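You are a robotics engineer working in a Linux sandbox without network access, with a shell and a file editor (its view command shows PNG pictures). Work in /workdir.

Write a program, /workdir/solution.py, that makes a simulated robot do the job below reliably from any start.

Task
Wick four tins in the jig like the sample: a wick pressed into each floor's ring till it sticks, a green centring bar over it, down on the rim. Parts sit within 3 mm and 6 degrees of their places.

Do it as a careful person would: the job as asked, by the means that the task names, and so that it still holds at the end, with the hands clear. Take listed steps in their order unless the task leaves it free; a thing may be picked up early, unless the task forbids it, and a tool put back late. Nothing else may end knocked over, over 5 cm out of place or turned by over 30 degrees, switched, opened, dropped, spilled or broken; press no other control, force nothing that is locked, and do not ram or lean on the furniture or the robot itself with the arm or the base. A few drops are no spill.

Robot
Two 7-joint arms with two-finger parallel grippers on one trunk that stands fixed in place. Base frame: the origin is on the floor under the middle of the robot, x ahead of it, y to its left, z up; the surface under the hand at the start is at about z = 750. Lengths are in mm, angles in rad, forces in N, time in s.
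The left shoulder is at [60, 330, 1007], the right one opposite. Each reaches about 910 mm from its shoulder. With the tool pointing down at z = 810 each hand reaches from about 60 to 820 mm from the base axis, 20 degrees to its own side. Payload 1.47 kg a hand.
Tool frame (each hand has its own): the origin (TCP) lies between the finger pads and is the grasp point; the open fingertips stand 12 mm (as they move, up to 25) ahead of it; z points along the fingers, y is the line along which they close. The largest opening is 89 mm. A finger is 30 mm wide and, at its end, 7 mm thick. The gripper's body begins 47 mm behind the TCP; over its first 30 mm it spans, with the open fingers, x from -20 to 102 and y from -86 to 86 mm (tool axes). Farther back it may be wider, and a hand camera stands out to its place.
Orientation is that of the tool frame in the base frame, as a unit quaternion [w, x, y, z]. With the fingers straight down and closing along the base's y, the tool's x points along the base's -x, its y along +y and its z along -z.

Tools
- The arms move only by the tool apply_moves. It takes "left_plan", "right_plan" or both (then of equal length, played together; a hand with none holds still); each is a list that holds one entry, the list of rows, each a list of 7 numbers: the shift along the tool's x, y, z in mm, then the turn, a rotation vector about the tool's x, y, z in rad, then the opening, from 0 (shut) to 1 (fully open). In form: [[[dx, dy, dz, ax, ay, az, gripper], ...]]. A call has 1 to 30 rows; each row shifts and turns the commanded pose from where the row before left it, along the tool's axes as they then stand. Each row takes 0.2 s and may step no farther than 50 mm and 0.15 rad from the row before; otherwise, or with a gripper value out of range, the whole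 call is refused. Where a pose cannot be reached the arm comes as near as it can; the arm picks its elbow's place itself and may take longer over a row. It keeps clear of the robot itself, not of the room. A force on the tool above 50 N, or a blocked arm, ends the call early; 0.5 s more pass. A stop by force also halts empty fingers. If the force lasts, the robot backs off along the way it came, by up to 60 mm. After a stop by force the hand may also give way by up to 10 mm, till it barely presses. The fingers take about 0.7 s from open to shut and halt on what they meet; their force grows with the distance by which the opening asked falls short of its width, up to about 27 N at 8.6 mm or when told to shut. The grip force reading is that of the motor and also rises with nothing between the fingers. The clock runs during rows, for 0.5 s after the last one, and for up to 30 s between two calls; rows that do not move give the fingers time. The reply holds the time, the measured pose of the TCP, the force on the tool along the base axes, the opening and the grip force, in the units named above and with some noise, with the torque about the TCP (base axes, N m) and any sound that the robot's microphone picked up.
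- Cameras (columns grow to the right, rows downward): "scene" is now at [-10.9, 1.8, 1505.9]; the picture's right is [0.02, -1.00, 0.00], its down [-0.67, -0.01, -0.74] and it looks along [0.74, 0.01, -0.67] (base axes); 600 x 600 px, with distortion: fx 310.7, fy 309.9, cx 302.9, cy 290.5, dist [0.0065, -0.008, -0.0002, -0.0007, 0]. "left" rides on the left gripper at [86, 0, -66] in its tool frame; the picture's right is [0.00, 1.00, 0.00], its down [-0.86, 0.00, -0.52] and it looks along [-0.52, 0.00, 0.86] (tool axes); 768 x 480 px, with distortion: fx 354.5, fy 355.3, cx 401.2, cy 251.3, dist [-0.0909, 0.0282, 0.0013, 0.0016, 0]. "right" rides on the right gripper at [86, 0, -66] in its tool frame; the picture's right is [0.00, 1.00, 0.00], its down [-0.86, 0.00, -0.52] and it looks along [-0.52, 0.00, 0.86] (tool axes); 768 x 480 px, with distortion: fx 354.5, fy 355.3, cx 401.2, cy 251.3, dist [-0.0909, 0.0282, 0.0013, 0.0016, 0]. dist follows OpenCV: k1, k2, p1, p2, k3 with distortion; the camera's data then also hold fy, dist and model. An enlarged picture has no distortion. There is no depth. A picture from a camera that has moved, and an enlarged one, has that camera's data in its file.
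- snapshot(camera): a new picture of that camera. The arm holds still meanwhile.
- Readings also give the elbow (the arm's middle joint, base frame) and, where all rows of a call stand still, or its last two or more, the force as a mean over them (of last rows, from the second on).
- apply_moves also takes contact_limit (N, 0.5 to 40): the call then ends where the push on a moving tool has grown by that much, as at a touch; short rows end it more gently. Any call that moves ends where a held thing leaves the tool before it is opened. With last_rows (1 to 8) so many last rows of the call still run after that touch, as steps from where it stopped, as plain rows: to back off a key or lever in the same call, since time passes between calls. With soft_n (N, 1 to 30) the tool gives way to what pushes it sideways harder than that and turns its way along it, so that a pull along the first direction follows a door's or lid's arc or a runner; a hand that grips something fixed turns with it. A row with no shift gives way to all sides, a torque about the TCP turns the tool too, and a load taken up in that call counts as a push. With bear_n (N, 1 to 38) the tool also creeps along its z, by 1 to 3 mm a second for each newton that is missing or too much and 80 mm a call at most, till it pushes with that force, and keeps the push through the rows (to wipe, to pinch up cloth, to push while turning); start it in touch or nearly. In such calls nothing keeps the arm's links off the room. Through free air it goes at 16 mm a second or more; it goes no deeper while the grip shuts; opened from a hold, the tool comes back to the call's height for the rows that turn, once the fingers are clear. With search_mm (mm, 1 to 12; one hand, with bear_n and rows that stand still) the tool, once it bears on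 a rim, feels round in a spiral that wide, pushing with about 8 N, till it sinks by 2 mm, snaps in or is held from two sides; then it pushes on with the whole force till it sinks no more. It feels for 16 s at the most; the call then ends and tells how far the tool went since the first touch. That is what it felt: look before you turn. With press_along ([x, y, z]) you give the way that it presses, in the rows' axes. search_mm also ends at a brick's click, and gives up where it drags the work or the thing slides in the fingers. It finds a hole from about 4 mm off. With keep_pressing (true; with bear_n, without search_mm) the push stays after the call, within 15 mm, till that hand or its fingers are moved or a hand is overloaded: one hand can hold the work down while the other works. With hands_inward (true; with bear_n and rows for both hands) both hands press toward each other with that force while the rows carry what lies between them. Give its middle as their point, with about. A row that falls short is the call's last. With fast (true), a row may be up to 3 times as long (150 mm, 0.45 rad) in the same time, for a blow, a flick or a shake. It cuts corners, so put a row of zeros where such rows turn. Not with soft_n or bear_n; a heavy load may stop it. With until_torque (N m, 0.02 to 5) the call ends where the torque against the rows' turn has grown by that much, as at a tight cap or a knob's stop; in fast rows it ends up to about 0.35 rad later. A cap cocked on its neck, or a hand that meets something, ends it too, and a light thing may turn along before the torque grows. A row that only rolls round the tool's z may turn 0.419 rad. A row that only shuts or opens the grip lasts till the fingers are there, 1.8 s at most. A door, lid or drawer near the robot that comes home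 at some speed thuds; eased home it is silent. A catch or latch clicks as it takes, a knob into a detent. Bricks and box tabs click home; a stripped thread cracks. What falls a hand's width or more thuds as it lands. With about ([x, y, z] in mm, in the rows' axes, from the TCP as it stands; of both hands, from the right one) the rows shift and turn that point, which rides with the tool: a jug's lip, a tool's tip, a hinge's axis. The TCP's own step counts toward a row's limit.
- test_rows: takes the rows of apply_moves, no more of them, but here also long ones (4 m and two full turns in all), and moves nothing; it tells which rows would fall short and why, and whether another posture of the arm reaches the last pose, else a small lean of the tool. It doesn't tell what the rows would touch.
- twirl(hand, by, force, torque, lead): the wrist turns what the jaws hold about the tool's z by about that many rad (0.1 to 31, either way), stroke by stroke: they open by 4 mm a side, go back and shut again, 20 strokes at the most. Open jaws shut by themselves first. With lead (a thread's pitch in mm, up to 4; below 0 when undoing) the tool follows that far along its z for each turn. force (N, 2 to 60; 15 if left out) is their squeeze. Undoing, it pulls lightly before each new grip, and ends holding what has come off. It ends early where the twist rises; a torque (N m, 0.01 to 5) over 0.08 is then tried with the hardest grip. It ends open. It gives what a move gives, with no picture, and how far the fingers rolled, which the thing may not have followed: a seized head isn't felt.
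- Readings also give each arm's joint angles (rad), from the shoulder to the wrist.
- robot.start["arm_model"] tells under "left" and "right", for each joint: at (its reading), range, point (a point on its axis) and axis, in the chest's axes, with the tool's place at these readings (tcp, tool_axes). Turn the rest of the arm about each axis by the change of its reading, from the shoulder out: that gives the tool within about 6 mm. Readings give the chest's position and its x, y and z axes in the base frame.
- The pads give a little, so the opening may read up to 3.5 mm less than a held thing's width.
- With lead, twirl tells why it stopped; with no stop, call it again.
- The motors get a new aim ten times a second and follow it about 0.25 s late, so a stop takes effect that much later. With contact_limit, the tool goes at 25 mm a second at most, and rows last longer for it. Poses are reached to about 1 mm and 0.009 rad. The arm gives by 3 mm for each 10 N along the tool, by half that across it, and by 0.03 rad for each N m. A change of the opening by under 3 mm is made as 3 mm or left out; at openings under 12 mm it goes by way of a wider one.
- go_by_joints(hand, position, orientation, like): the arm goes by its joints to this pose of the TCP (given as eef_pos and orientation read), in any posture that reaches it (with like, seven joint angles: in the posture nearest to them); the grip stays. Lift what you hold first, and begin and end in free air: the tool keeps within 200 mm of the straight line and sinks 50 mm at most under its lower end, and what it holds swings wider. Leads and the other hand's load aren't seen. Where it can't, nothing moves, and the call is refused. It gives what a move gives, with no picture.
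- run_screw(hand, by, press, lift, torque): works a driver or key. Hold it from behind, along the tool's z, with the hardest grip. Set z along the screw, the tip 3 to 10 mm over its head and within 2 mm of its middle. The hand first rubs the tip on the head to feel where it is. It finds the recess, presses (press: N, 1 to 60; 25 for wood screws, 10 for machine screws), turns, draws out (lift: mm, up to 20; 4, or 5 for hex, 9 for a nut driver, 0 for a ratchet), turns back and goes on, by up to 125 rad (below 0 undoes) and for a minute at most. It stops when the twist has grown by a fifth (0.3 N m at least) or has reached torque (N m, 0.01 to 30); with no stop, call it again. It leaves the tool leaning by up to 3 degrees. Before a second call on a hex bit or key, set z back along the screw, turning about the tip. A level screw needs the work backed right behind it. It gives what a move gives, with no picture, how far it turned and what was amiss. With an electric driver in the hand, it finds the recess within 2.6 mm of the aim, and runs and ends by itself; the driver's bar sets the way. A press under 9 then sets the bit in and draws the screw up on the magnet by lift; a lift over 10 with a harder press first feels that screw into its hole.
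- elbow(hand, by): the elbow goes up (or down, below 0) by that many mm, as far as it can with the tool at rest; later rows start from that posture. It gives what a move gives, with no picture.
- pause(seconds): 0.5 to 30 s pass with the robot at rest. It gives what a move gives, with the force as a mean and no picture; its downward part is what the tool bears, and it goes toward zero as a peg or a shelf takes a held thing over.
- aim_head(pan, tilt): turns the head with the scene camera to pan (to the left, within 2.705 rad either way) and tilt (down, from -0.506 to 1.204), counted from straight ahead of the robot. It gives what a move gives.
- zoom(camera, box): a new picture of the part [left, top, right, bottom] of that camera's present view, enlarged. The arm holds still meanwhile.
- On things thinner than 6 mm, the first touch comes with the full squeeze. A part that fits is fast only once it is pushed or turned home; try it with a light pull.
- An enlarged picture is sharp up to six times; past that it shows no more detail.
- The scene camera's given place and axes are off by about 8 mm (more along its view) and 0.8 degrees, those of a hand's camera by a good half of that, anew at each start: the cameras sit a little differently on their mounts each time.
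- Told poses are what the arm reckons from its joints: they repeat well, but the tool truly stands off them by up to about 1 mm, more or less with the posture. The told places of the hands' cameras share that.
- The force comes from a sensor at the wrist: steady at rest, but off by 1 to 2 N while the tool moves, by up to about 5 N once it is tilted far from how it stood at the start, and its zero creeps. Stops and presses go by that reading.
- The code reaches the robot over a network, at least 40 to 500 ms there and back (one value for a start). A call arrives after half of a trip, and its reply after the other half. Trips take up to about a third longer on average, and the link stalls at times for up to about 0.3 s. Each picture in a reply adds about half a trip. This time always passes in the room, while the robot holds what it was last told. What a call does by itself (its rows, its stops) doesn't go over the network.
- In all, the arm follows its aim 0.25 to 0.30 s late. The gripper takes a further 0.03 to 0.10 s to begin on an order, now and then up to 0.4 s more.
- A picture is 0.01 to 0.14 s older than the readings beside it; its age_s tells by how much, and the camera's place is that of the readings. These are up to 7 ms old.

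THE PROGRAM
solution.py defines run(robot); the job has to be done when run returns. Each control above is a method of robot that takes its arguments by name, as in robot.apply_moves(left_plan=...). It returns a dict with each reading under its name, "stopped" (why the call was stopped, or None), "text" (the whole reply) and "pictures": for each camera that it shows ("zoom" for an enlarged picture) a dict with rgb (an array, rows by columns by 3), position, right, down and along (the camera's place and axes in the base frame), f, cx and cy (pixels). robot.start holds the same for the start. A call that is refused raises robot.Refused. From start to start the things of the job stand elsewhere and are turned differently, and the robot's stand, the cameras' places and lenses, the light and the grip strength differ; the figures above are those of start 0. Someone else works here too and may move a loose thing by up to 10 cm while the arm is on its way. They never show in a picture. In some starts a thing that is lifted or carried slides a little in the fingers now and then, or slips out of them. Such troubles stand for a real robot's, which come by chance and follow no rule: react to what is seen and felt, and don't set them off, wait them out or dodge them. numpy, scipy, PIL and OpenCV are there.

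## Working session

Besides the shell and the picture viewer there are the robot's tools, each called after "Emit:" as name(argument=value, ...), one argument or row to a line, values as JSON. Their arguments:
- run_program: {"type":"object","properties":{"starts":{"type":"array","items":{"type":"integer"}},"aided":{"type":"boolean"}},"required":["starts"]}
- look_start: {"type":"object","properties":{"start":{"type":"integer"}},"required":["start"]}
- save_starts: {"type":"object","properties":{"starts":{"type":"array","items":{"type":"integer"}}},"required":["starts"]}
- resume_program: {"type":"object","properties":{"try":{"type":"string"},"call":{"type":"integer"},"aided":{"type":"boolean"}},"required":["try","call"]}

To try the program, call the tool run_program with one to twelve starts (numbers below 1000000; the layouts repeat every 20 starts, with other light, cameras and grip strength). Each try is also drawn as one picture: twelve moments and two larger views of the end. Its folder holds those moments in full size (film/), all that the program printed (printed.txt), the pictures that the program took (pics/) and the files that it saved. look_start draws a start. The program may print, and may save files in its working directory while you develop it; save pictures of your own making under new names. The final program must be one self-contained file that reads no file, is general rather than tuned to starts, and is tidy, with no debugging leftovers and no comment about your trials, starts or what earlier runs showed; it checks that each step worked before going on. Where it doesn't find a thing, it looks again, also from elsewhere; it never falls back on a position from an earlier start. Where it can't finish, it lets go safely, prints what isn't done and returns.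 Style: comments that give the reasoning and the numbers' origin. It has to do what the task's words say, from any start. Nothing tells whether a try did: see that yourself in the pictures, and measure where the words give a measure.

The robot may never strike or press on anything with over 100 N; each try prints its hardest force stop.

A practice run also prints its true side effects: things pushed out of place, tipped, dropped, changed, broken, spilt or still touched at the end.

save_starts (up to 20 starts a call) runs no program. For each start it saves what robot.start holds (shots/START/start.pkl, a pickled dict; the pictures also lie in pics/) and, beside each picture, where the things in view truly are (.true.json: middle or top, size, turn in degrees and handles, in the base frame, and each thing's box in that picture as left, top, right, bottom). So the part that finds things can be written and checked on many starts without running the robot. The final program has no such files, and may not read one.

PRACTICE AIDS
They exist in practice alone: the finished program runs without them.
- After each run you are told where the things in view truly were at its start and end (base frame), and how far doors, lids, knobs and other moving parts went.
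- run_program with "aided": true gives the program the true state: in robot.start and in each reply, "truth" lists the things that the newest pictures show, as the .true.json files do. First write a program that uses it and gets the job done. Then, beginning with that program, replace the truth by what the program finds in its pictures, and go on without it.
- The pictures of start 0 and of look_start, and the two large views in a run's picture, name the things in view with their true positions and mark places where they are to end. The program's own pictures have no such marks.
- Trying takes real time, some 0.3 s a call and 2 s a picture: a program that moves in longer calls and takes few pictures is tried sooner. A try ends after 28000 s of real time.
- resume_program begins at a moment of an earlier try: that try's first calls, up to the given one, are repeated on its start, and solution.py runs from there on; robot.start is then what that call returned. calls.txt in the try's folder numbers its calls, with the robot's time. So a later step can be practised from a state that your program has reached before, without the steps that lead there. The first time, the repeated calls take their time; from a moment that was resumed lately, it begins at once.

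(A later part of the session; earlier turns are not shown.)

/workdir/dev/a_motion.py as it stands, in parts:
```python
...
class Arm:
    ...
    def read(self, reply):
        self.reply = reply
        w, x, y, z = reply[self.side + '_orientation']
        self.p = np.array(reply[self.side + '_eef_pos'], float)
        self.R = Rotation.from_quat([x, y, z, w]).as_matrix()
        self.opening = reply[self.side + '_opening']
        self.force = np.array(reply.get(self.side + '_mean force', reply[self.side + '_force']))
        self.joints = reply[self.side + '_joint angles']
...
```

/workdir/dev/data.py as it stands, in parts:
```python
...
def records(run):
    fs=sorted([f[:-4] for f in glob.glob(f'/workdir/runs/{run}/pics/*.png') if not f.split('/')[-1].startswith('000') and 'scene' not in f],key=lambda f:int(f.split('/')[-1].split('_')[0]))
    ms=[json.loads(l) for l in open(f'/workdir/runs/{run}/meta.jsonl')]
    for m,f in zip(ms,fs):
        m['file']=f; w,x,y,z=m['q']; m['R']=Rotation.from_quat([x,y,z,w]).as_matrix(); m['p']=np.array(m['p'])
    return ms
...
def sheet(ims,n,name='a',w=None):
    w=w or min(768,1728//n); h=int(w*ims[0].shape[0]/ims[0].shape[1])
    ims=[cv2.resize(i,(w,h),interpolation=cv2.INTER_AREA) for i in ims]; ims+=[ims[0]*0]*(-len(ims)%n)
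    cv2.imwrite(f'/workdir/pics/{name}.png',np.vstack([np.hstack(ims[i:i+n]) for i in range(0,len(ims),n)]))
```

```bash
cd /workdir; cat src/p4_find.py; cat dev/h.py dev/data.py dev/t4.py
```

```text
# ---------------------------------------------------------------------------- finding things

class Plan:
    """Resamples pictures onto a level grid, on which a part has its true size and shape."""

    def __init__(self, views, low, high, step=1.5):
        self.views, self.step = views, step
        self.grid = np.dstack(np.meshgrid(*(np.arange(low[k], high[k], step) for k in (0, 1)), [0.],
                                          indexing='ij')).reshape(len(np.arange(low[0], high[0], step)), -1, 3)

    def layers(self, z):
        return [view.sample(self.grid + z * UP) for view in self.views]

    def offsets(self, radius):
        n = int(radius / self.step)
        return np.meshgrid(*[np.arange(-n, n + 1) * self.step] * 2, indexing='ij')

    def mean(self, maps, kernel):
        """The kernel's weighted mean at each cell, over the (values, in sight) maps of all views."""
        kernel = kernel / np.abs(kernel).sum()
        total = fftconvolve(sum(values * clear for values, clear in maps), kernel, 'same').real
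        seen = fftconvolve(sum(1. * clear for _, clear in maps), np.abs(kernel), 'same')
        return total / np.maximum(seen, .7)

    def band(self, maps, inner, outer):
        r = np.hypot(*self.offsets(outer))
        return self.mean(maps, 1. * ((r >= inner) & (r <= outer)))

    def roundness(self, layers, radius, blur=1.5):
        """How well the edges round each cell run along a circle of this radius, from -1 to 1."""
        maps = []
        for colour, clear in layers:
            slope = cv2.Sobel(colour, cv2.CV_32F, 0, 1) + 1j * cv2.Sobel(colour, cv2.CV_32F, 1, 0)
            doubled = np.sum((slope / 8) ** 2, 2)       # squared, so that the step's sign drops out
            maps.append((doubled / (np.abs(doubled) + .03 ** 2), ndimage.binary_erosion(clear)))
        x, y = self.offsets(radius + 3 * blur)
        return self.mean(maps, np.exp(-.5 * ((np.hypot(x, y) - radius) / blur) ** 2 - 2j * np.arctan2(y, x)))

    def peaks(self, score, least, spacing, z, yaws=0.):
        """Poses at the score's peaks, best first."""
        score, yaws, found = score.copy(), yaws + 0 * score, []
        while score.max() > least and len(found) < 12:
            cell = np.unravel_index(np.argmax(score), score.shape)
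            found.append(Pose(self.grid[cell] + z * UP, rot(yaws[cell] * UP)))
            score[np.linalg.norm(self.grid - self.grid[cell], axis=2) < spacing] = -1
        return found


def channel(layers, cue):
    return [(colour @ cue, clear) for colour, clear in layers]


def find_jig(plan, table):
    """Four circles on a square."""
    z = table + JIG_TOP
    rings = plan.roundness(plan.layers(z), (BORE + MOUTH) / 2, 2.)
    yaws = np.radians(np.arange(-45, 45, 2))
    scores = np.array([np.min([ndimage.shift(rings, -(rot(yaw * UP) @ c)[:2] / plan.step, order=0)
                               for c in pocket_centres()], 0) for yaw in yaws])
    return plan.peaks(scores.max(0), .15, 150, z, yaws[scores.argmax(0)])


def find_tins(plan, foot):
    """Rims that are greyer inside than their surroundings, and not black like the dishes."""
    layers = plan.layers(foot + TIN_HEIGHT)
    grey, dark = (plan.band(channel(layers, cue), 33, 42) - plan.band(channel(layers, cue), 0, 24)
                  for cue in (WARM, LIGHT))
    return plan.peaks(plan.roundness(layers, RIM_RADIUS) * (grey > .15) * (dark < .8), .35, 45, foot)


def find_tabs(plan, foot):
    """Grey discs on the yellow plate, on the table or on wood."""
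    layers = plan.layers(foot + TAB_TOP)
    grey = plan.band(channel(layers, WARM), 9, 13) - plan.band(channel(layers, WARM), 2, 6)
    return plan.peaks(plan.roundness(layers, TAB_RADIUS, 1.) * np.clip(grey / .2, 0, 1), .25, 14, foot)


def greenness(colour):
    return np.clip((colour @ (LIME - WARM) - .25) / .3, 0, 1)


def find_bars(plan, foot):
    """Green rectangles of the bar's size with no green round them."""
    maps = [(greenness(colour), clear) for colour, clear in plan.layers(foot + BAR_TOP - 3)]
    x, y = plan.offsets(BAR_HALF + 14)
    yaws, scores = np.radians(np.arange(0, 180, 6)), []
    for yaw in yaws:
        outside = np.maximum(np.abs(x * np.cos(yaw) + y * np.sin(yaw)) - BAR_HALF,
                             np.abs(y * np.cos(yaw) - x * np.sin(yaw)) - BAR_SIDE)
        scores.append(plan.mean(maps, 1. * (outside < 0)) - plan.mean(maps, 1. * (np.abs(outside - 4) < 4)))
    return plan.peaks(np.max(scores, 0), .45, 25, foot, yaws[np.argmax(scores, 0)])


FINDERS = {TIN: find_tins, WICK: find_tabs, BAR: find_bars}


import os; os.chdir('/tmp')
for f in ('p1_head','p3_view','p4_find'): exec(open(f'/workdir/src/{f}.py').read())
exec(open('/workdir/dev/data.py').read())
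import time,pickle
np.set_printoptions(precision=2,suppress=True,linewidth=200)
def V(m,fix=np.zeros(6)): return View(load(m['file']),Pose(m['p'],m['R']),m['opening'],fix)
def shot(s):
    d=pickle.load(open(f'/workdir/shots/{s}/start.pkl','rb')); vs=[]; th={}
    for side in('left','right'):
        w,x,y,z=d[side+'_orientation']
        vs.append(View(d['pictures'][side],Pose(d[side+'_eef_pos'],Rotation.from_quat([x,y,z,w]).as_matrix()),88.8,np.zeros(6)))
    for f in glob.glob(f'/workdir/shots/{s}/pics/*.true.json'):
        for t in json.load(open(f))['things']: th[(t['name'],tuple(t.get('centre',())))]=t
    return vs,list(th.values())
NAMES={TIN:'candle tin',WICK:'tabbed wick',BAR:'centring bar'}
import json,glob,sys,numpy as np,cv2
from scipy.spatial.transform import Rotation
def load(path):
    d=json.load(open(path+'.json'))
    for k in ('position','right','down','along','dist'):
        if k in d: d[k]=np.array(d[k],float)
    d['rgb']=cv2.imread(path+'.png')[:,:,::-1].copy()
    return d
def records(run):
    fs=sorted([f[:-4] for f in glob.glob(f'/workdir/runs/{run}/pics/*.png') if not f.split('/')[-1].startswith('000') and 'scene' not in f],key=lambda f:int(f.split('/')[-1].split('_')[0]))
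    ms=[json.loads(l) for l in open(f'/workdir/runs/{run}/meta.jsonl')]
    for m,f in zip(ms,fs):
        m['file']=f; w,x,y,z=m['q']; m['R']=Rotation.from_quat([x,y,z,w]).as_matrix(); m['p']=np.array(m['p'])
    return ms
def near(m,name,p):
    l=[t for t in m['truth'] if t['name']==name]
    return min(l,key=lambda t:np.hypot(t['centre'][0]-p[0],t['centre'][1]-p[1])) if l else None
def draw(view,outline=None,found=None,k=1):
    im=np.ascontiguousarray(view.rgb[:,:,::-1]).copy()
    if k!=1: im=cv2.resize(im,None,fx=k,fy=k,interpolation=cv2.INTER_CUBIC)
    cs,_=cv2.findContours(cv2.resize(1-view.clear,None,fx=k,fy=k,interpolation=0),cv2.RETR_LIST,cv2.CHAIN_APPROX_NONE); cv2.drawContours(im,cs,-1,(255,128,0),1)
    if outline is not None:
        for u in view.project(outline[0]): cv2.circle(im,tuple(np.clip((u+.5)*k-.5,-1e4,1e4).round().astype(int)),1,(0,255,0),-1)
    if found is not None:
        for u,w in zip(found[0],found[2]):
            if w>.2: cv2.circle(im,tuple(((u+.5)*k-.5).round().astype(int)),1,(255,0,255),-1)
    return im
def sheet(ims,n,name='a',w=None):
    w=w or min(768,1728//n); h=int(w*ims[0].shape[0]/ims[0].shape[1])
    ims=[cv2.resize(i,(w,h),interpolation=cv2.INTER_AREA) for i in ims]; ims+=[ims[0]*0]*(-len(ims)%n)
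    cv2.imwrite(f'/workdir/pics/{name}.png',np.vstack([np.hstack(ims[i:i+n]) for i in range(0,len(ims),n)]))
exec(open('/workdir/dev/h.py').read())
ms=records('028_start19'); vs=[V(m) for m in ms[:3]]
t=time.time(); plan=Plan(vs,(220,-420),(860,680)); print(plan.grid.shape,plan.grid[3,5])
_p=Plan.peaks
def pk(self,score,least,*a):
    f=_p(self,score,least*.6,*a); print([(tuple(p.p[:2].astype(int).tolist()),round(float(score[tuple(((p.p-self.grid[0,0])[:2]/self.step).round().astype(int))]),2)) for p in f]); return f
Plan.peaks=pk
find_jig(plan,750); find_tins(plan,750); find_tabs(plan,758); find_bars(plan,750); print(time.time()-t)
for n,p,v in(('table',[420,520,750],0),('wood',[515,140,772],1),('green',[427,-119+10,766],1),('plate',[530,-46,758],2),('tin',[489,405,753],0)):
    print(n,vs[v].sample(np.array([[p]],float))[0])
```

```bash
cd /workdir; cat dev/a_motion.py dev/a_job.py dev/a_base.py
```

```text
import json, time
import numpy as np, cv2
from scipy.spatial.transform import Rotation
UP = np.array([0., 0., 1.])
def rot(v): return Rotation.from_rotvec(v).as_matrix()
def rotvec(R): return Rotation.from_matrix(R).as_rotvec()
def wrap(a, period=2*np.pi): return (a + period/2) % period - period/2
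def heading(a): return np.array([np.cos(a), np.sin(a), 0.])
def at(p, z): return np.array([p[0], p[1], z], float)
def attitude(yaw, lean=0.): return rot(yaw*UP) @ np.diag([-1., 1., -1.]) @ rot([0, -lean, 0])
def yaw_lean(R):
    yaw = np.arctan2(-R[0, 1], R[1, 1])
    return yaw, np.arctan2(R[:, 2] @ heading(yaw), -R[2, 2])

class Arm:
    def __init__(self, robot, side):
        self.robot, self.side = robot, side
        self.sign = 1 if side == 'left' else -1
        self.shoulder = np.array([60., 330.*self.sign, 0.])
        self.grip = 1.
        self.calls = 0
        self.read(robot.start)
        self.aim, self.aim_R, self.trust = self.p, self.R, 1
    def read(self, reply):
        self.reply = reply
        w, x, y, z = reply[self.side + '_orientation']
        self.p = np.array(reply[self.side + '_eef_pos'], float)
        self.R = Rotation.from_quat([x, y, z, w]).as_matrix()
        self.opening = reply[self.side + '_opening']
        self.force = np.array(reply.get(self.side + '_mean force', reply[self.side + '_force']))
        self.joints = reply[self.side + '_joint angles']
    def azimuth(self, p): return np.arctan2(p[1] - self.shoulder[1], p[0] - self.shoulder[0])
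    def radius(self, p): return np.hypot(*(p - self.shoulder)[:2])
    def yaw_for(self, p, turn): return self.azimuth(p) + self.sign*turn
    def turn_of(self, p, yaw): return (self.sign*(yaw - self.azimuth(p))) % (2*np.pi)
    def rows(self, poses):
        out, (p0, R0) = [], (self.aim, self.aim_R)
        for p, R in poses:
            out.append([*map(float, R0.T @ (p - p0)), *map(float, rotvec(R0.T @ R)), float(self.grip)])
            p0, R0 = p, R
        return out
    def play(self, poses, **options):
        for i in range(0, len(poses), 30):
            part, start = poses[i:i + 30], self.aim
            self.read(self.robot.apply_moves(**{self.side + '_plan': [self.rows(part)]}, **options))
            stopped, text = self.reply['stopped'], self.reply['text']
            extra = [l for l in text.split('\n') if not l.startswith(('t:', 'left_', 'right_', 'chest', 'head', 'left joints', 'right joints'))]
            LOG(f"  {self.side[0]} t={self.reply['t']} n={len(part)} aim={np.round(part[-1][0],1)} got={self.p} F={self.force} op={self.opening} J={self.joints} {options} {stopped} {extra}")
            if not stopped and 'out of reach' in text:
                stopped = 'out of reach'
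            if stopped and 'line' in stopped:
                way = part[-1][0] - start
                way /= max(np.linalg.norm(way), 1e-9)
                self.aim, self.trust = start + way*((self.p - start) @ way), 1
            elif stopped:
                self.aim, self.aim_R, self.trust = self.p, self.R, 2
            elif 'bear_n' in options:
                self.aim, self.trust = at(self.aim, self.p[2]), 0
            else:
                self.aim, self.aim_R = part[-1]
                if np.linalg.norm(self.aim - start) > 2:
                    self.trust = min(self.trust + 1, 6)
                    self.aim = self.aim + (self.p - self.aim)/self.trust
            if stopped:
                return stopped
        return None
    def line(self, p, R=None, step=40., rest=0, **options):
        R = self.aim_R if R is None else R
        turn = rotvec(self.aim_R.T @ R)
        n = int(np.ceil(max(np.linalg.norm(p - self.aim)/step, np.linalg.norm(turn)/.14, 1)))
        poses = [(self.aim + (p - self.aim)*k/n, self.aim_R @ rot(turn*k/n)) for k in range(1, n + 1)]
        return self.play(poses + poses[-1:]*rest, **options)
    def arc(self, p, yaw, lean, step=40.):
        yaw0, lean0 = yaw_lean(self.aim_R)
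        felt = self.joints[6] + np.pi
        turn0 = felt + wrap(self.turn_of(self.aim, yaw0) - felt)
        a = np.array([self.radius(self.aim), self.azimuth(self.aim), self.aim[2], turn0, lean0])
        b = np.array([self.radius(p), self.azimuth(p), p[2], self.turn_of(p, yaw), lean])
        d = b - a
        length = np.linalg.norm([d[0], d[1]*max(a[0], b[0]), d[2]])
        n = int(np.ceil(max(length/step, np.hypot(d[1] + self.sign*d[3], d[4])/.13, 1)))
        return [(at(self.shoulder + r*heading(az), z), attitude(az + self.sign*turn, tilt))
                for r, az, z, turn, tilt in (a + d*k/n for k in range(1, n + 1))]
    def swing(self, p, yaw, lean=0., step=40.):
        return self.play(self.arc(p, yaw, lean, step))
    def jaws(self, opening):
        self.grip = opening
        return self.play([(self.aim, self.aim_R)])
    def lean_for(self, p, turn):
        for lean in np.arange(0, .75, .05):
            if self.radius(p) < 700 + 282*np.sin(lean)*np.cos(turn) - 134*(1 - np.cos(lean)):
                return lean
        return None
_log = open('log.txt', 'w')
def LOG(s): _log.write(s + '\n'); _log.flush()
def project(pic,P):
    P=np.atleast_2d(P)-pic['position']
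    x=P@pic['right']/(P@pic['along']); y=P@pic['down']/(P@pic['along'])
    if pic.get('dist') is not None:
        k1,k2,p1,p2,k3=pic['dist']; r2=x*x+y*y; k=1+k1*r2+k2*r2**2+k3*r2**3
        x,y=x*k+2*p1*x*y+p2*(r2+2*x*x), y*k+p1*(r2+2*y*y)+2*p2*x*y
    return np.stack([pic['f']*x+pic['cx'],pic.get('fy',pic['f'])*y+pic['cy']],1)
class Aided:
    def __init__(s,robot):
        s.r=robot; s.L=Arm(robot,'left'); s.Rt=Arm(robot,'right'); s.meta=open('meta.jsonl','w')
        s.truth=robot.start['truth']; s.cam={}
        for a in (s.L,s.Rt):
            p=robot.start['pictures'][a.side]
            s.cam[a.side]={k:v for k,v in p.items() if k!='rgb'}
            for k in ('right','down','along'): s.cam[a.side][k]=a.R.T@p[k]
            s.cam[a.side]['position']=a.R.T@(p['position']-a.p)
    def note(s,tag,a,r):
        s.truth=r['truth']
        s.meta.write(json.dumps(dict(tag=tag,t=a.reply['t'],side=a.side,p=a.reply[a.side+'_eef_pos'],q=a.reply[a.side+'_orientation'],opening=a.opening,truth=r['truth']))+'\n'); s.meta.flush()
        LOG('PIC '+tag+(' '+str(list(r))+r['text'] if tag=='survey' else ''))
    def snap(s,tag,a):
        r=s.r.snapshot(camera=a.side); s.note(tag,a,r); return r
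    def zoom(s,tag,a,P,half):
        u,v=project(s.cam[a.side],a.R.T@(P-a.p))[0]
        u=np.clip(u,half*1.6,768-half*1.6); v=np.clip(v,half,480-half)
        r=s.r.zoom(camera=a.side,box=[int(u-half*1.6),int(v-half),int(u+half*1.6),int(v+half)]); s.note(tag,a,r); return r
    def near(s,name,p,truth=None):
        l=[t for t in (truth or s.truth) if t['name']==name]
        if not l: return None
        return min(l,key=lambda t:np.hypot(t['centre'][0]-p[0],t['centre'][1]-p[1]))
    def tr(s,name,p,a=None):
        t=s.near(name,p,a.reply['truth'] if a else None); return (t['centre'],t['yaw'],t['tilt']) if t else None
    def find(s,a,name,p,z,pose):
        for k in range(3):
            yaw,lean=pose(p)
            a.swing(at(p,max(z,a.aim[2]))-attitude(yaw,lean)[:,2]*0,yaw,lean); a.line(at(p,z))
            s.snap(name+' hover',a); t=s.near(name,p); q=np.array(t['centre'])
            d=np.hypot(*(q-p)[:2]); p=q
            if d<8: return t
            print('moved',name,round(d))
        return t
    def run(s):
        L,Rt,r=s.L,s.Rt,s.r
        T=s.truth; jig=[t for t in T if t['name']=='wicking jig'][0]
        tins,wicks,bars=[[np.array(t['centre']) for t in T if t['name']==n] for n in('candle tin','tabbed wick','centring bar')]
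        park=np.array([230,-560,1080.]); Rt.swing(park,Rt.yaw_for(park,.7))
        for k,(rad,az) in enumerate([(380,.6),(600,.45),(640,-.15),(380,-.25),(650,-.7),(450,-.95)]):
            p=at(L.shoulder+rad*heading(az),1080); L.swing(p,L.yaw_for(p,.5),-.2); s.snap('survey',L)
        J=np.array(jig['centre']); jy=wrap(np.radians(jig['yaw']),np.pi/2)
        for turn,z,lean in[(.7,900,0),(2.2,880,0),(3.14,900,.4),(4.2,880,0),(3.14,860,0),(1.4,930,-.3)]:
            p=at(J,z); L.swing(p,L.yaw_for(p,turn),lean); s.snap('calib',L)
        pockets=[J+rot(jy*UP)@[i*47.5,j*47.5,0] for i in(1,-1) for j in(1,-1)]
        pockets.sort(key=lambda p:-L.radius(p))
        # tins
        for P in pockets:
            tins.sort(key=lambda t:np.linalg.norm(t-J)); p=tins.pop(0)
            def pose(p):
                o=[q for q in tins]
                def clear(turn):
                    y=attitude(L.yaw_for(p,turn))[:,1]
                    c=min([np.linalg.norm((p+k*50*y-q)[:2])-29 for q in o for k in(1,-1)]+[35])
                    return c-3*abs(turn-.8)
                return L.yaw_for(p,max(np.arange(.6,3.8,.2),key=clear)),0
            L.jaws(1.)
            t=s.find(L,'candle tin',p,860,pose); p=np.array(t['centre'])
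            st=L.line(at(p,796),step=20,contact_limit=6); s.snap('tin grasp',L)
            if st or np.linalg.norm(s.near('candle tin',p)['centre']-p)>3: print('tin late move',st,s.tr('candle tin',p),p); return
            L.jaws(0.); z=796+62
            st=L.line(at(p,z),step=25) or L.swing(at(P,z),L.yaw_for(P,.8),step=25) or L.line(at(P,824),step=25)
            s.snap('tin held',L); t=s.near('candle tin',P)
            if st or t['tilt']>1 or abs(t['centre'][2]+25-L.p[2])>1.2 or np.hypot(*(t['centre']-L.p)[:2])>1.5: print('TIN trouble',st,s.tr('candle tin',P),L.p,L.opening)
            if st: return s.after(L)
            L.line(at(P+L.p-t['centre'],800),step=1.5,contact_limit=4)
            L.jaws(.8); L.line(at(P,870)); s.snap('tin placed',L); LOG(f'tin {P} {s.tr("candle tin",P)}')
        # wicks
        wicks.sort(key=L.radius)
        for P,p in zip(pockets,wicks):
            lean=L.lean_for(p,.3); turn=.3 if lean else .7
            L.grip=.25
            t=s.find(L,'tabbed wick',p,880,lambda p:(L.yaw_for(p,turn),lean)); p=np.array(t['centre'])
            s.zoom('wick hover zoom',L,at(p,790),100)
            st=L.line(at(p,820),step=20,contact_limit=5); L.jaws(0.); z0=L.p[2]
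            s.zoom('wick grasp',L,at(p,765),80)
            st=st or L.line(at(p,875),step=25) or L.swing(at(P,875),L.yaw_for(P,turn),lean,step=25)
            s.zoom('wick held',L,at(L.p,L.p[2]-55),80); t=s.near('tabbed wick',P); off=t['centre']-L.p+[0,0,24]
            if st or t['tilt']>1 or np.abs(off).max()>1.6: print('WICK trouble',st,s.tr('tabbed wick',P),L.p,L.opening)
            if st or t['tilt']>4: return s.after(L)
            s.snap('wick held full',L)
            C=np.array(s.near('candle tin',P)['centre'])
            L.line(at(C,z0+16),step=20); L.line(at(C,z0+8.5),step=2,rest=3); f0=L.force
            for n in (2.5,3.5,4.5):
                L.line(L.aim,rest=7,bear_n=n,press_along=[float(v) for v in L.aim_R.T@-UP]); zp=L.p[2]; f1=L.force
                s.zoom('wick pressed',L,at(C,785),130)
                L.line(at(L.aim,zp+4),step=2); s.zoom('wick lifted',L,at(C,785),130)
                ok=s.near('candle tin',P)['centre'][2]>784.5
                print(f'wick lean {lean:.2f} n {n} dz {zp-z0:.1f} f0 {f0} f1 {f1} ok {ok}')
                if ok: break
                L.line(at(C,zp+13),step=5); L.line(at(C,zp+1.5),step=2)
            L.line(at(L.aim,zp+1),step=1); s.zoom('wick lowered',L,at(C,785),130)
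            L.jaws(.15); L.line(at(L.aim,885),step=20); s.snap('wick placed',L); LOG(f'wick {P} {s.tr("tabbed wick",P)} {s.tr("candle tin",P)}')
        # bars
        bars.sort(key=L.radius)
        for P,p in zip(pockets,bars):
            if L.radius(p)>700: print('bar far',p); continue
            def pose(p):
                y=np.radians(s.near('centring bar',p,T)['yaw'])
                return L.yaw_for(p,.5+(L.turn_of(p,y)-.5)%np.pi),0
            L.grip=.5
            L.swing(at(P+[-20,0,0],900),L.yaw_for(P,2.2),-.2); s.zoom('wick top',L,at(P,810),120)
            L.swing(at(P+[0,0,0],900),L.yaw_for(P,.7),-.2); s.zoom('wick top',L,at(P,810),120)
            W=np.array(s.near('tabbed wick',P)['centre'])
            t=s.find(L,'centring bar',p,880,pose); p=np.array(t['centre']); T=s.truth+T
            L.line(at(p,830),attitude(pose(p)[0])); s.snap('bar hover low',L)
            st=L.line(at(p,781),step=20,contact_limit=5); L.jaws(0.); z0=L.p[2]; s.snap('bar grasp',L); op=L.opening
            st=st or L.line(at(p,880),step=25) or L.swing(at(W,880),jy+np.pi/2,step=25)
            s.snap('bar held',L); t=s.near('centring bar',P); off=t['centre']-L.p+[0,0,23]
            if st or t['tilt']>1 or np.abs(off).max()>1.6: print('BAR trouble',st,s.tr('centring bar',P),L.p,L.opening)
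            if st or t['tilt']>4: return s.after(L)
            L.line(at(W,z0+84),step=5,contact_limit=3); s.zoom('bar threaded',L,at(W,835),100)
            st=L.line(at(W,z0+58),step=4,contact_limit=3); st=st or L.line(at(W,z0+44),step=1,contact_limit=3)
            print(f'bar op {op} dz {L.p[2]-z0:.1f} F {L.force}',s.tr('centring bar',P,L),s.tr('tabbed wick',P,L))
            L.jaws(.3); L.line(at(L.aim,890),step=20); s.snap('bar placed',L)
            print('   ',np.round(P[:2]),s.tr('centring bar',P),s.tr('tabbed wick',P),s.tr('candle tin',P))
        L.line(at(L.aim,950)); print('t',L.reply['t'])
    def after(s,L):
        L.line(at(L.aim,950)); s.snap('after',L)
        p=L.aim; L.swing(p,L.yaw_for(p,2.5)); s.snap('after',L); s.r.snapshot(camera='scene')
def run(robot): Aided(robot).run()
def project(pic,P):
    P=np.atleast_2d(P)-pic['position']
    x=P@pic['right']/(P@pic['along']); y=P@pic['down']/(P@pic['along'])
    if pic.get('dist') is not None:
        k1,k2,p1,p2,k3=pic['dist']; r2=x*x+y*y; k=1+k1*r2+k2*r2**2+k3*r2**3
        x,y=x*k+2*p1*x*y+p2*(r2+2*x*x), y*k+p1*(r2+2*y*y)+2*p2*x*y
    return np.stack([pic['f']*x+pic['cx'],pic.get('fy',pic['f'])*y+pic['cy']],1)
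class Aided:
    def __init__(s,robot):
        s.r=robot; s.L=Arm(robot,'left'); s.Rt=Arm(robot,'right'); s.meta=open('meta.jsonl','w')
        s.truth=robot.start['truth']; s.cam={}
        for a in (s.L,s.Rt):
            p=robot.start['pictures'][a.side]
            s.cam[a.side]={k:v for k,v in p.items() if k!='rgb'}
            for k in ('right','down','along'): s.cam[a.side][k]=a.R.T@p[k]
            s.cam[a.side]['position']=a.R.T@(p['position']-a.p)
    def note(s,tag,a,r):
        s.truth=r['truth']
        s.meta.write(json.dumps(dict(tag=tag,t=a.reply['t'],side=a.side,p=a.reply[a.side+'_eef_pos'],q=a.reply[a.side+'_orientation'],opening=a.opening,truth=r['truth']))+'\n'); s.meta.flush()
        LOG('PIC '+tag+(' '+str(list(r))+r['text'] if tag=='survey' else ''))
    def snap(s,tag,a):
        r=s.r.snapshot(camera=a.side); s.note(tag,a,r); return r
    def zoom(s,tag,a,P,half):
        u,v=project(s.cam[a.side],a.R.T@(P-a.p))[0]
        u=np.clip(u,half*1.6,768-half*1.6); v=np.clip(v,half,480-half)
        r=s.r.zoom(camera=a.side,box=[int(u-half*1.6),int(v-half),int(u+half*1.6),int(v+half)]); s.note(tag,a,r); return r
    def near(s,name,p,truth=None):
        l=[t for t in (truth or s.truth) if t['name']==name]
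        if not l: return None
        return min(l,key=lambda t:np.hypot(t['centre'][0]-p[0],t['centre'][1]-p[1]))
    def tr(s,name,p,a=None):
        t=s.near(name,p,a.reply['truth'] if a else None); return (t['centre'],t['yaw'],t['tilt']) if t else None
    def find(s,a,name,p,z,pose):
        for k in range(3):
            yaw,lean=pose(p)
            a.swing(at(p,max(z,a.aim[2]))-attitude(yaw,lean)[:,2]*0,yaw,lean); a.line(at(p,z))
            s.snap(name+' hover',a); t=s.near(name,p); q=np.array(t['centre'])
            d=np.hypot(*(q-p)[:2]); p=q
            if d<8: return t
            print('moved',name,round(d))
        return t
    def run(s):
        L,Rt,r=s.L,s.Rt,s.r
        T=s.truth; jig=[t for t in T if t['name']=='wicking jig'][0]
        tins,wicks,bars=[[np.array(t['centre']) for t in T if t['name']==n] for n in('candle tin','tabbed wick','centring bar')]
        park=np.array([230,-560,1080.]); Rt.swing(park,Rt.yaw_for(park,.7))
        for k,(rad,az) in enumerate([(380,.6),(600,.45),(640,-.15),(380,-.25),(650,-.7),(450,-.95)]):
            p=at(L.shoulder+rad*heading(az),1080); L.swing(p,L.yaw_for(p,.5),-.2); s.snap('survey',L)
        J=np.array(jig['centre']); jy=wrap(np.radians(jig['yaw']),np.pi/2)
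        for turn,z,lean in[(.7,900,0),(2.2,880,0),(3.14,900,.4),(4.2,880,0),(3.14,860,0),(1.4,930,-.3)]:
            p=at(J,z); L.swing(p,L.yaw_for(p,turn),lean); s.snap('calib',L)
        pockets=[J+rot(jy*UP)@[i*47.5,j*47.5,0] for i in(1,-1) for j in(1,-1)]
        pockets.sort(key=lambda p:-L.radius(p))
        # tins
        for P in pockets:
            tins.sort(key=lambda t:np.linalg.norm(t-J)); p=tins.pop(0)
            def pose(p):
                o=[q for q in tins]
                def clear(turn):
                    y=attitude(L.yaw_for(p,turn))[:,1]
                    c=min([np.linalg.norm((p+k*50*y-q)[:2])-29 for q in o for k in(1,-1)]+[35])
                    return c-3*abs(turn-.8)
                return L.yaw_for(p,max(np.arange(.6,3.8,.2),key=clear)),0
            L.jaws(1.)
            t=s.find(L,'candle tin',p,860,pose); p=np.array(t['centre'])
            st=L.line(at(p,796),step=20,contact_limit=6); s.snap('tin grasp',L)
            if st or np.linalg.norm(s.near('candle tin',p)['centre']-p)>3: print('tin late move',st,s.tr('candle tin',p),p); return
            L.jaws(0.); z=796+62
            st=L.line(at(p,z),step=25) or L.swing(at(P,z),L.yaw_for(P,.8),step=25) or L.line(at(P,824),step=25)
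            s.snap('tin held',L); t=s.near('candle tin',P)
            if st or t['tilt']>1 or abs(t['centre'][2]+25-L.p[2])>1.2 or np.hypot(*(t['centre']-L.p)[:2])>1.5: print('TIN trouble',st,s.tr('candle tin',P),L.p,L.opening)
            if st: return s.after(L)
            L.line(at(P+L.p-t['centre'],800),step=1.5,contact_limit=4)
            L.jaws(.8); L.line(at(P,870)); s.snap('tin placed',L); LOG(f'tin {P} {s.tr("candle tin",P)}')
        # wicks
        wicks.sort(key=L.radius)
        for P,p in zip(pockets,wicks):
            lean=L.lean_for(p,.3); turn=.3 if lean else .7
            L.grip=.25
            t=s.find(L,'tabbed wick',p,880,lambda p:(L.yaw_for(p,turn),lean)); p=np.array(t['centre'])
            s.zoom('wick hover zoom',L,at(p,790),100)
            st=L.line(at(p,820),step=20,contact_limit=5); L.jaws(0.); z0=L.p[2]
            s.zoom('wick grasp',L,at(p,765),80)
            st=st or L.line(at(p,875),step=25) or L.swing(at(P,875),L.yaw_for(P,turn),lean,step=25)
            s.zoom('wick held',L,at(L.p,L.p[2]-55),80); t=s.near('tabbed wick',P); off=t['centre']-L.p+[0,0,24]
            if st or t['tilt']>1 or np.abs(off).max()>1.6: print('WICK trouble',st,s.tr('tabbed wick',P),L.p,L.opening)
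            if st or t['tilt']>4: return s.after(L)
            s.snap('wick held full',L)
            C=np.array(s.near('candle tin',P)['centre'])
            L.line(at(C,z0+16),step=20); L.line(at(C,z0+8.5),step=2,rest=3); f0=L.force
            for n in (2.5,3.5,4.5):
                L.line(L.aim,rest=7,bear_n=n,press_along=[float(v) for v in L.aim_R.T@-UP]); zp=L.p[2]; f1=L.force
                s.zoom('wick pressed',L,at(C,785),130)
                L.line(at(L.aim,zp+4),step=2); s.zoom('wick lifted',L,at(C,785),130)
                ok=s.near('candle tin',P)['centre'][2]>784.5
                print(f'wick lean {lean:.2f} n {n} dz {zp-z0:.1f} f0 {f0} f1 {f1} ok {ok}')
                if ok: break
                L.line(at(C,zp+13),step=5); L.line(at(C,zp+1.5),step=2)
            L.line(at(L.aim,zp+1),step=1); s.zoom('wick lowered',L,at(C,785),130)
            L.jaws(.15); L.line(at(L.aim,885),step=20); s.snap('wick placed',L); LOG(f'wick {P} {s.tr("tabbed wick",P)} {s.tr("candle tin",P)}')
        # bars
        bars.sort(key=L.radius)
        for P,p in zip(pockets,bars):
            if L.radius(p)>700: print('bar far',p); continue
            def pose(p):
                y=np.radians(s.near('centring bar',p,T)['yaw'])
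                return L.yaw_for(p,.5+(L.turn_of(p,y)-.5)%np.pi),0
            L.grip=.5
            L.swing(at(P+[-20,0,0],900),L.yaw_for(P,2.2),-.2); s.zoom('wick top',L,at(P,810),120)
            L.swing(at(P+[0,0,0],900),L.yaw_for(P,.7),-.2); s.zoom('wick top',L,at(P,810),120)
            W=np.array(s.near('tabbed wick',P)['centre'])
            t=s.find(L,'centring bar',p,880,pose); p=np.array(t['centre']); T=s.truth+T
            L.line(at(p,830),attitude(pose(p)[0])); s.snap('bar hover low',L)
            st=L.line(at(p,781),step=20,contact_limit=5); L.jaws(0.); z0=L.p[2]; s.snap('bar grasp',L); op=L.opening
            st=st or L.line(at(p,880),step=25) or L.swing(at(W,880),jy+np.pi/2,step=25)
            s.snap('bar held',L); t=s.near('centring bar',P); off=t['centre']-L.p+[0,0,23]
            if st or t['tilt']>1 or np.abs(off).max()>1.6: print('BAR trouble',st,s.tr('centring bar',P),L.p,L.opening)
            if st or t['tilt']>4: return s.after(L)
            L.line(at(W,z0+84),step=5,contact_limit=3); s.zoom('bar threaded',L,at(W,835),100)
            st=L.line(at(W,z0+58),step=4,contact_limit=3); st=st or L.line(at(W,z0+44),step=1,contact_limit=3)
            print(f'bar op {op} dz {L.p[2]-z0:.1f} F {L.force}',s.tr('centring bar',P,L),s.tr('tabbed wick',P,L))
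            L.jaws(.3); L.line(at(L.aim,890),step=20); s.snap('bar placed',L)
            print('   ',np.round(P[:2]),s.tr('centring bar',P),s.tr('tabbed wick',P),s.tr('candle tin',P))
        L.line(at(L.aim,950)); print('t',L.reply['t'])
    def after(s,L):
        L.line(at(L.aim,950)); s.snap('after',L)
        p=L.aim; L.swing(p,L.yaw_for(p,2.5)); s.snap('after',L); s.r.snapshot(camera='scene')
```

View /workdir/start0/pics/000_scene.png

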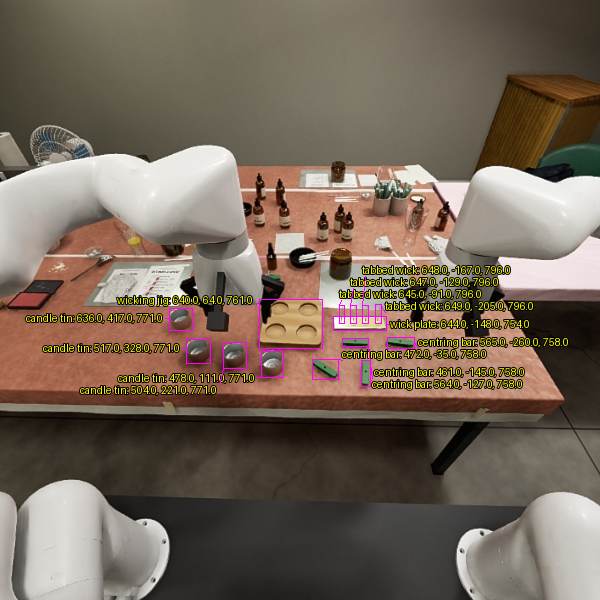

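```bash
cd /workdir; ls runs; ls runs/028_start19 runs/028_start19/pics | head -40; cat dev/e5.py; cat dev/layouts.py; ls shots | head -50
```

```text
002_start1
003_start19
004_start19
005_start19
006_start19
007_start19
008_start19
009_start19
010_start19
011_start19
012_start19
013_start19
014_start19
015_start39
015_start59
016_start10
016_start59
017_start59
018_start59
019_start59
020_start59
021_start59
022_start59
023_start59
024_start59
025_start59
026_start59
027_start59
028_start19
runs/028_start19:
calls.txt
film
film.png
log.txt
meta.jsonl
pics
printed.txt
solution.py

runs/028_start19/pics:
000_left.json
000_left.png
000_right.json
000_right.png
000_scene.json
000_scene.png
004_left.json
004_left.png
006_left.json
006_left.png
008_left.json
008_left.png
019_zoom.json
019_zoom.png
020_zoom.json
020_zoom.png
023_zoom.json
023_zoom.png
027_zoom.json
027_zoom.png
031_zoom.json
031_zoom.png
034_zoom.json
034_zoom.png
037_zoom.json
037_zoom.png
def run(robot):
    s=Aided(robot); L,Rt=s.L,s.Rt
    T=s.truth
    bars=[np.array(t['centre']) for t in T if t['name']=='centring bar']
    park=np.array([230,-560,1080.]); Rt.swing(park,Rt.yaw_for(park,.7))
    L.grip=0.
    for y in (400,140,-120):
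        R=attitude(np.pi,-.54); p=np.array([480,y,1180.])-R@[86,0,-66]; print(L.swing(p,np.pi,-.54)); s.snap('survey',L)
    p=bars[2]; y=np.radians(s.near('centring bar',p,T)['yaw']); L.grip=.5
    yaw=L.yaw_for(p,.5+(L.turn_of(p,y)-.5)%np.pi)
    L.swing(at(p,900),yaw); L.line(at(p,781),step=20); L.jaws(0.); L.line(at(p,900))
    P=np.array([480,60,900.]); Rr=attitude(np.pi/2,.7); q=P+[0,-260,60]-Rr@[86,0,-66]
    L.swing(P,0.); print(Rt.swing(at(q,1000),np.pi/2,.7),Rt.line(q))
    s.zoom('side',Rt,P+[0,0,10],110); s.zoom('side',Rt,P+[0,0,-20],40)
    L.swing(P,np.pi/2-.6,0.); L.swing(P,-np.pi/2+.1,0.) if 0 else None
    L.swing(P,np.pi/2,0.); s.zoom('side',Rt,P+[0,0,10],110)
    L.line(P,attitude(0,0)); L.line(P,attitude(0,0)@rot([-.9,0,0])); s.zoom('side',Rt,L.p+L.R@[0,0,20],45)
    L.line(P,attitude(0,0)); L.line(P,attitude(0,0)@rot([.9,0,0])); s.zoom('side',Rt,L.p+L.R@[0,0,20],45)
    L.line(P,attitude(np.pi/2,0)); L.jaws(.5); s.zoom('side',Rt,P+[0,0,10],110); L.jaws(1.); s.zoom('side',Rt,P+[0,0,10],110)
import json,glob,numpy as np,cv2
ims=[]
for s in range(20):
    th={}
    for f in glob.glob(f'shots/{s}/pics/*.true.json'):
        for t in json.load(open(f))['things']: th[(t['name'],tuple(t.get('centre',())))]=t
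    im=np.full((330,450,3),255,np.uint8); k=.4
    def px(x,y): return (int(290-y*k),int(330-(x-150)*k))
    for t in th.values():
        if 'size' not in t: continue
        c=t['centre'];sz=t['size'];a=np.radians(t['yaw']);R=np.array([[np.cos(a),-np.sin(a)],[np.sin(a),np.cos(a)]])
        col={'wicking jig':(0,100,200),'candle tin':(90,90,90),'tabbed wick':(0,0,255),'centring bar':(0,160,0),'wick plate':(0,200,200)}.get(t['name'],(200,0,200))
        if 'tin' in t['name']: cv2.circle(im,px(*c[:2]),int(29*k),col,-1)
        else:
            P=[px(*(np.array(c[:2])+R@[i*sz[0]/2,j*sz[1]/2])) for i,j in((1,1),(1,-1),(-1,-1),(-1,1))]
            cv2.polylines(im,[np.array(P)],True,col,1)
    for sy,col in((330,(255,0,0)),(-330,(255,150,0))): cv2.circle(im,px(60,sy),int(715*k),col,1)
    cv2.putText(im,str(s),(5,20),0,.7,(0,0,0),2); cv2.rectangle(im,(0,0),(449,329),(0,0,0),1)
    ims.append(im)
cv2.imwrite('pics/a.png',np.vstack([np.hstack(ims[i:i+4]) for i in range(0,20,4)]))
0
1
10
11
12
13
14
15
16
17
18
19
2
3
4
5
6
7
8
9
```

```bash
cd /workdir; python dev/layouts.py; python - <<'E'
exec(open('/workdir/dev/h.py').read())
ms=records('028_start19')
sheet([cv2.imread(m['file']+'.png') for m in ms[:3]]+[cv2.imread(ms[3]['file']+'.png')],2,'b')
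E
```

```text
(no output)
```

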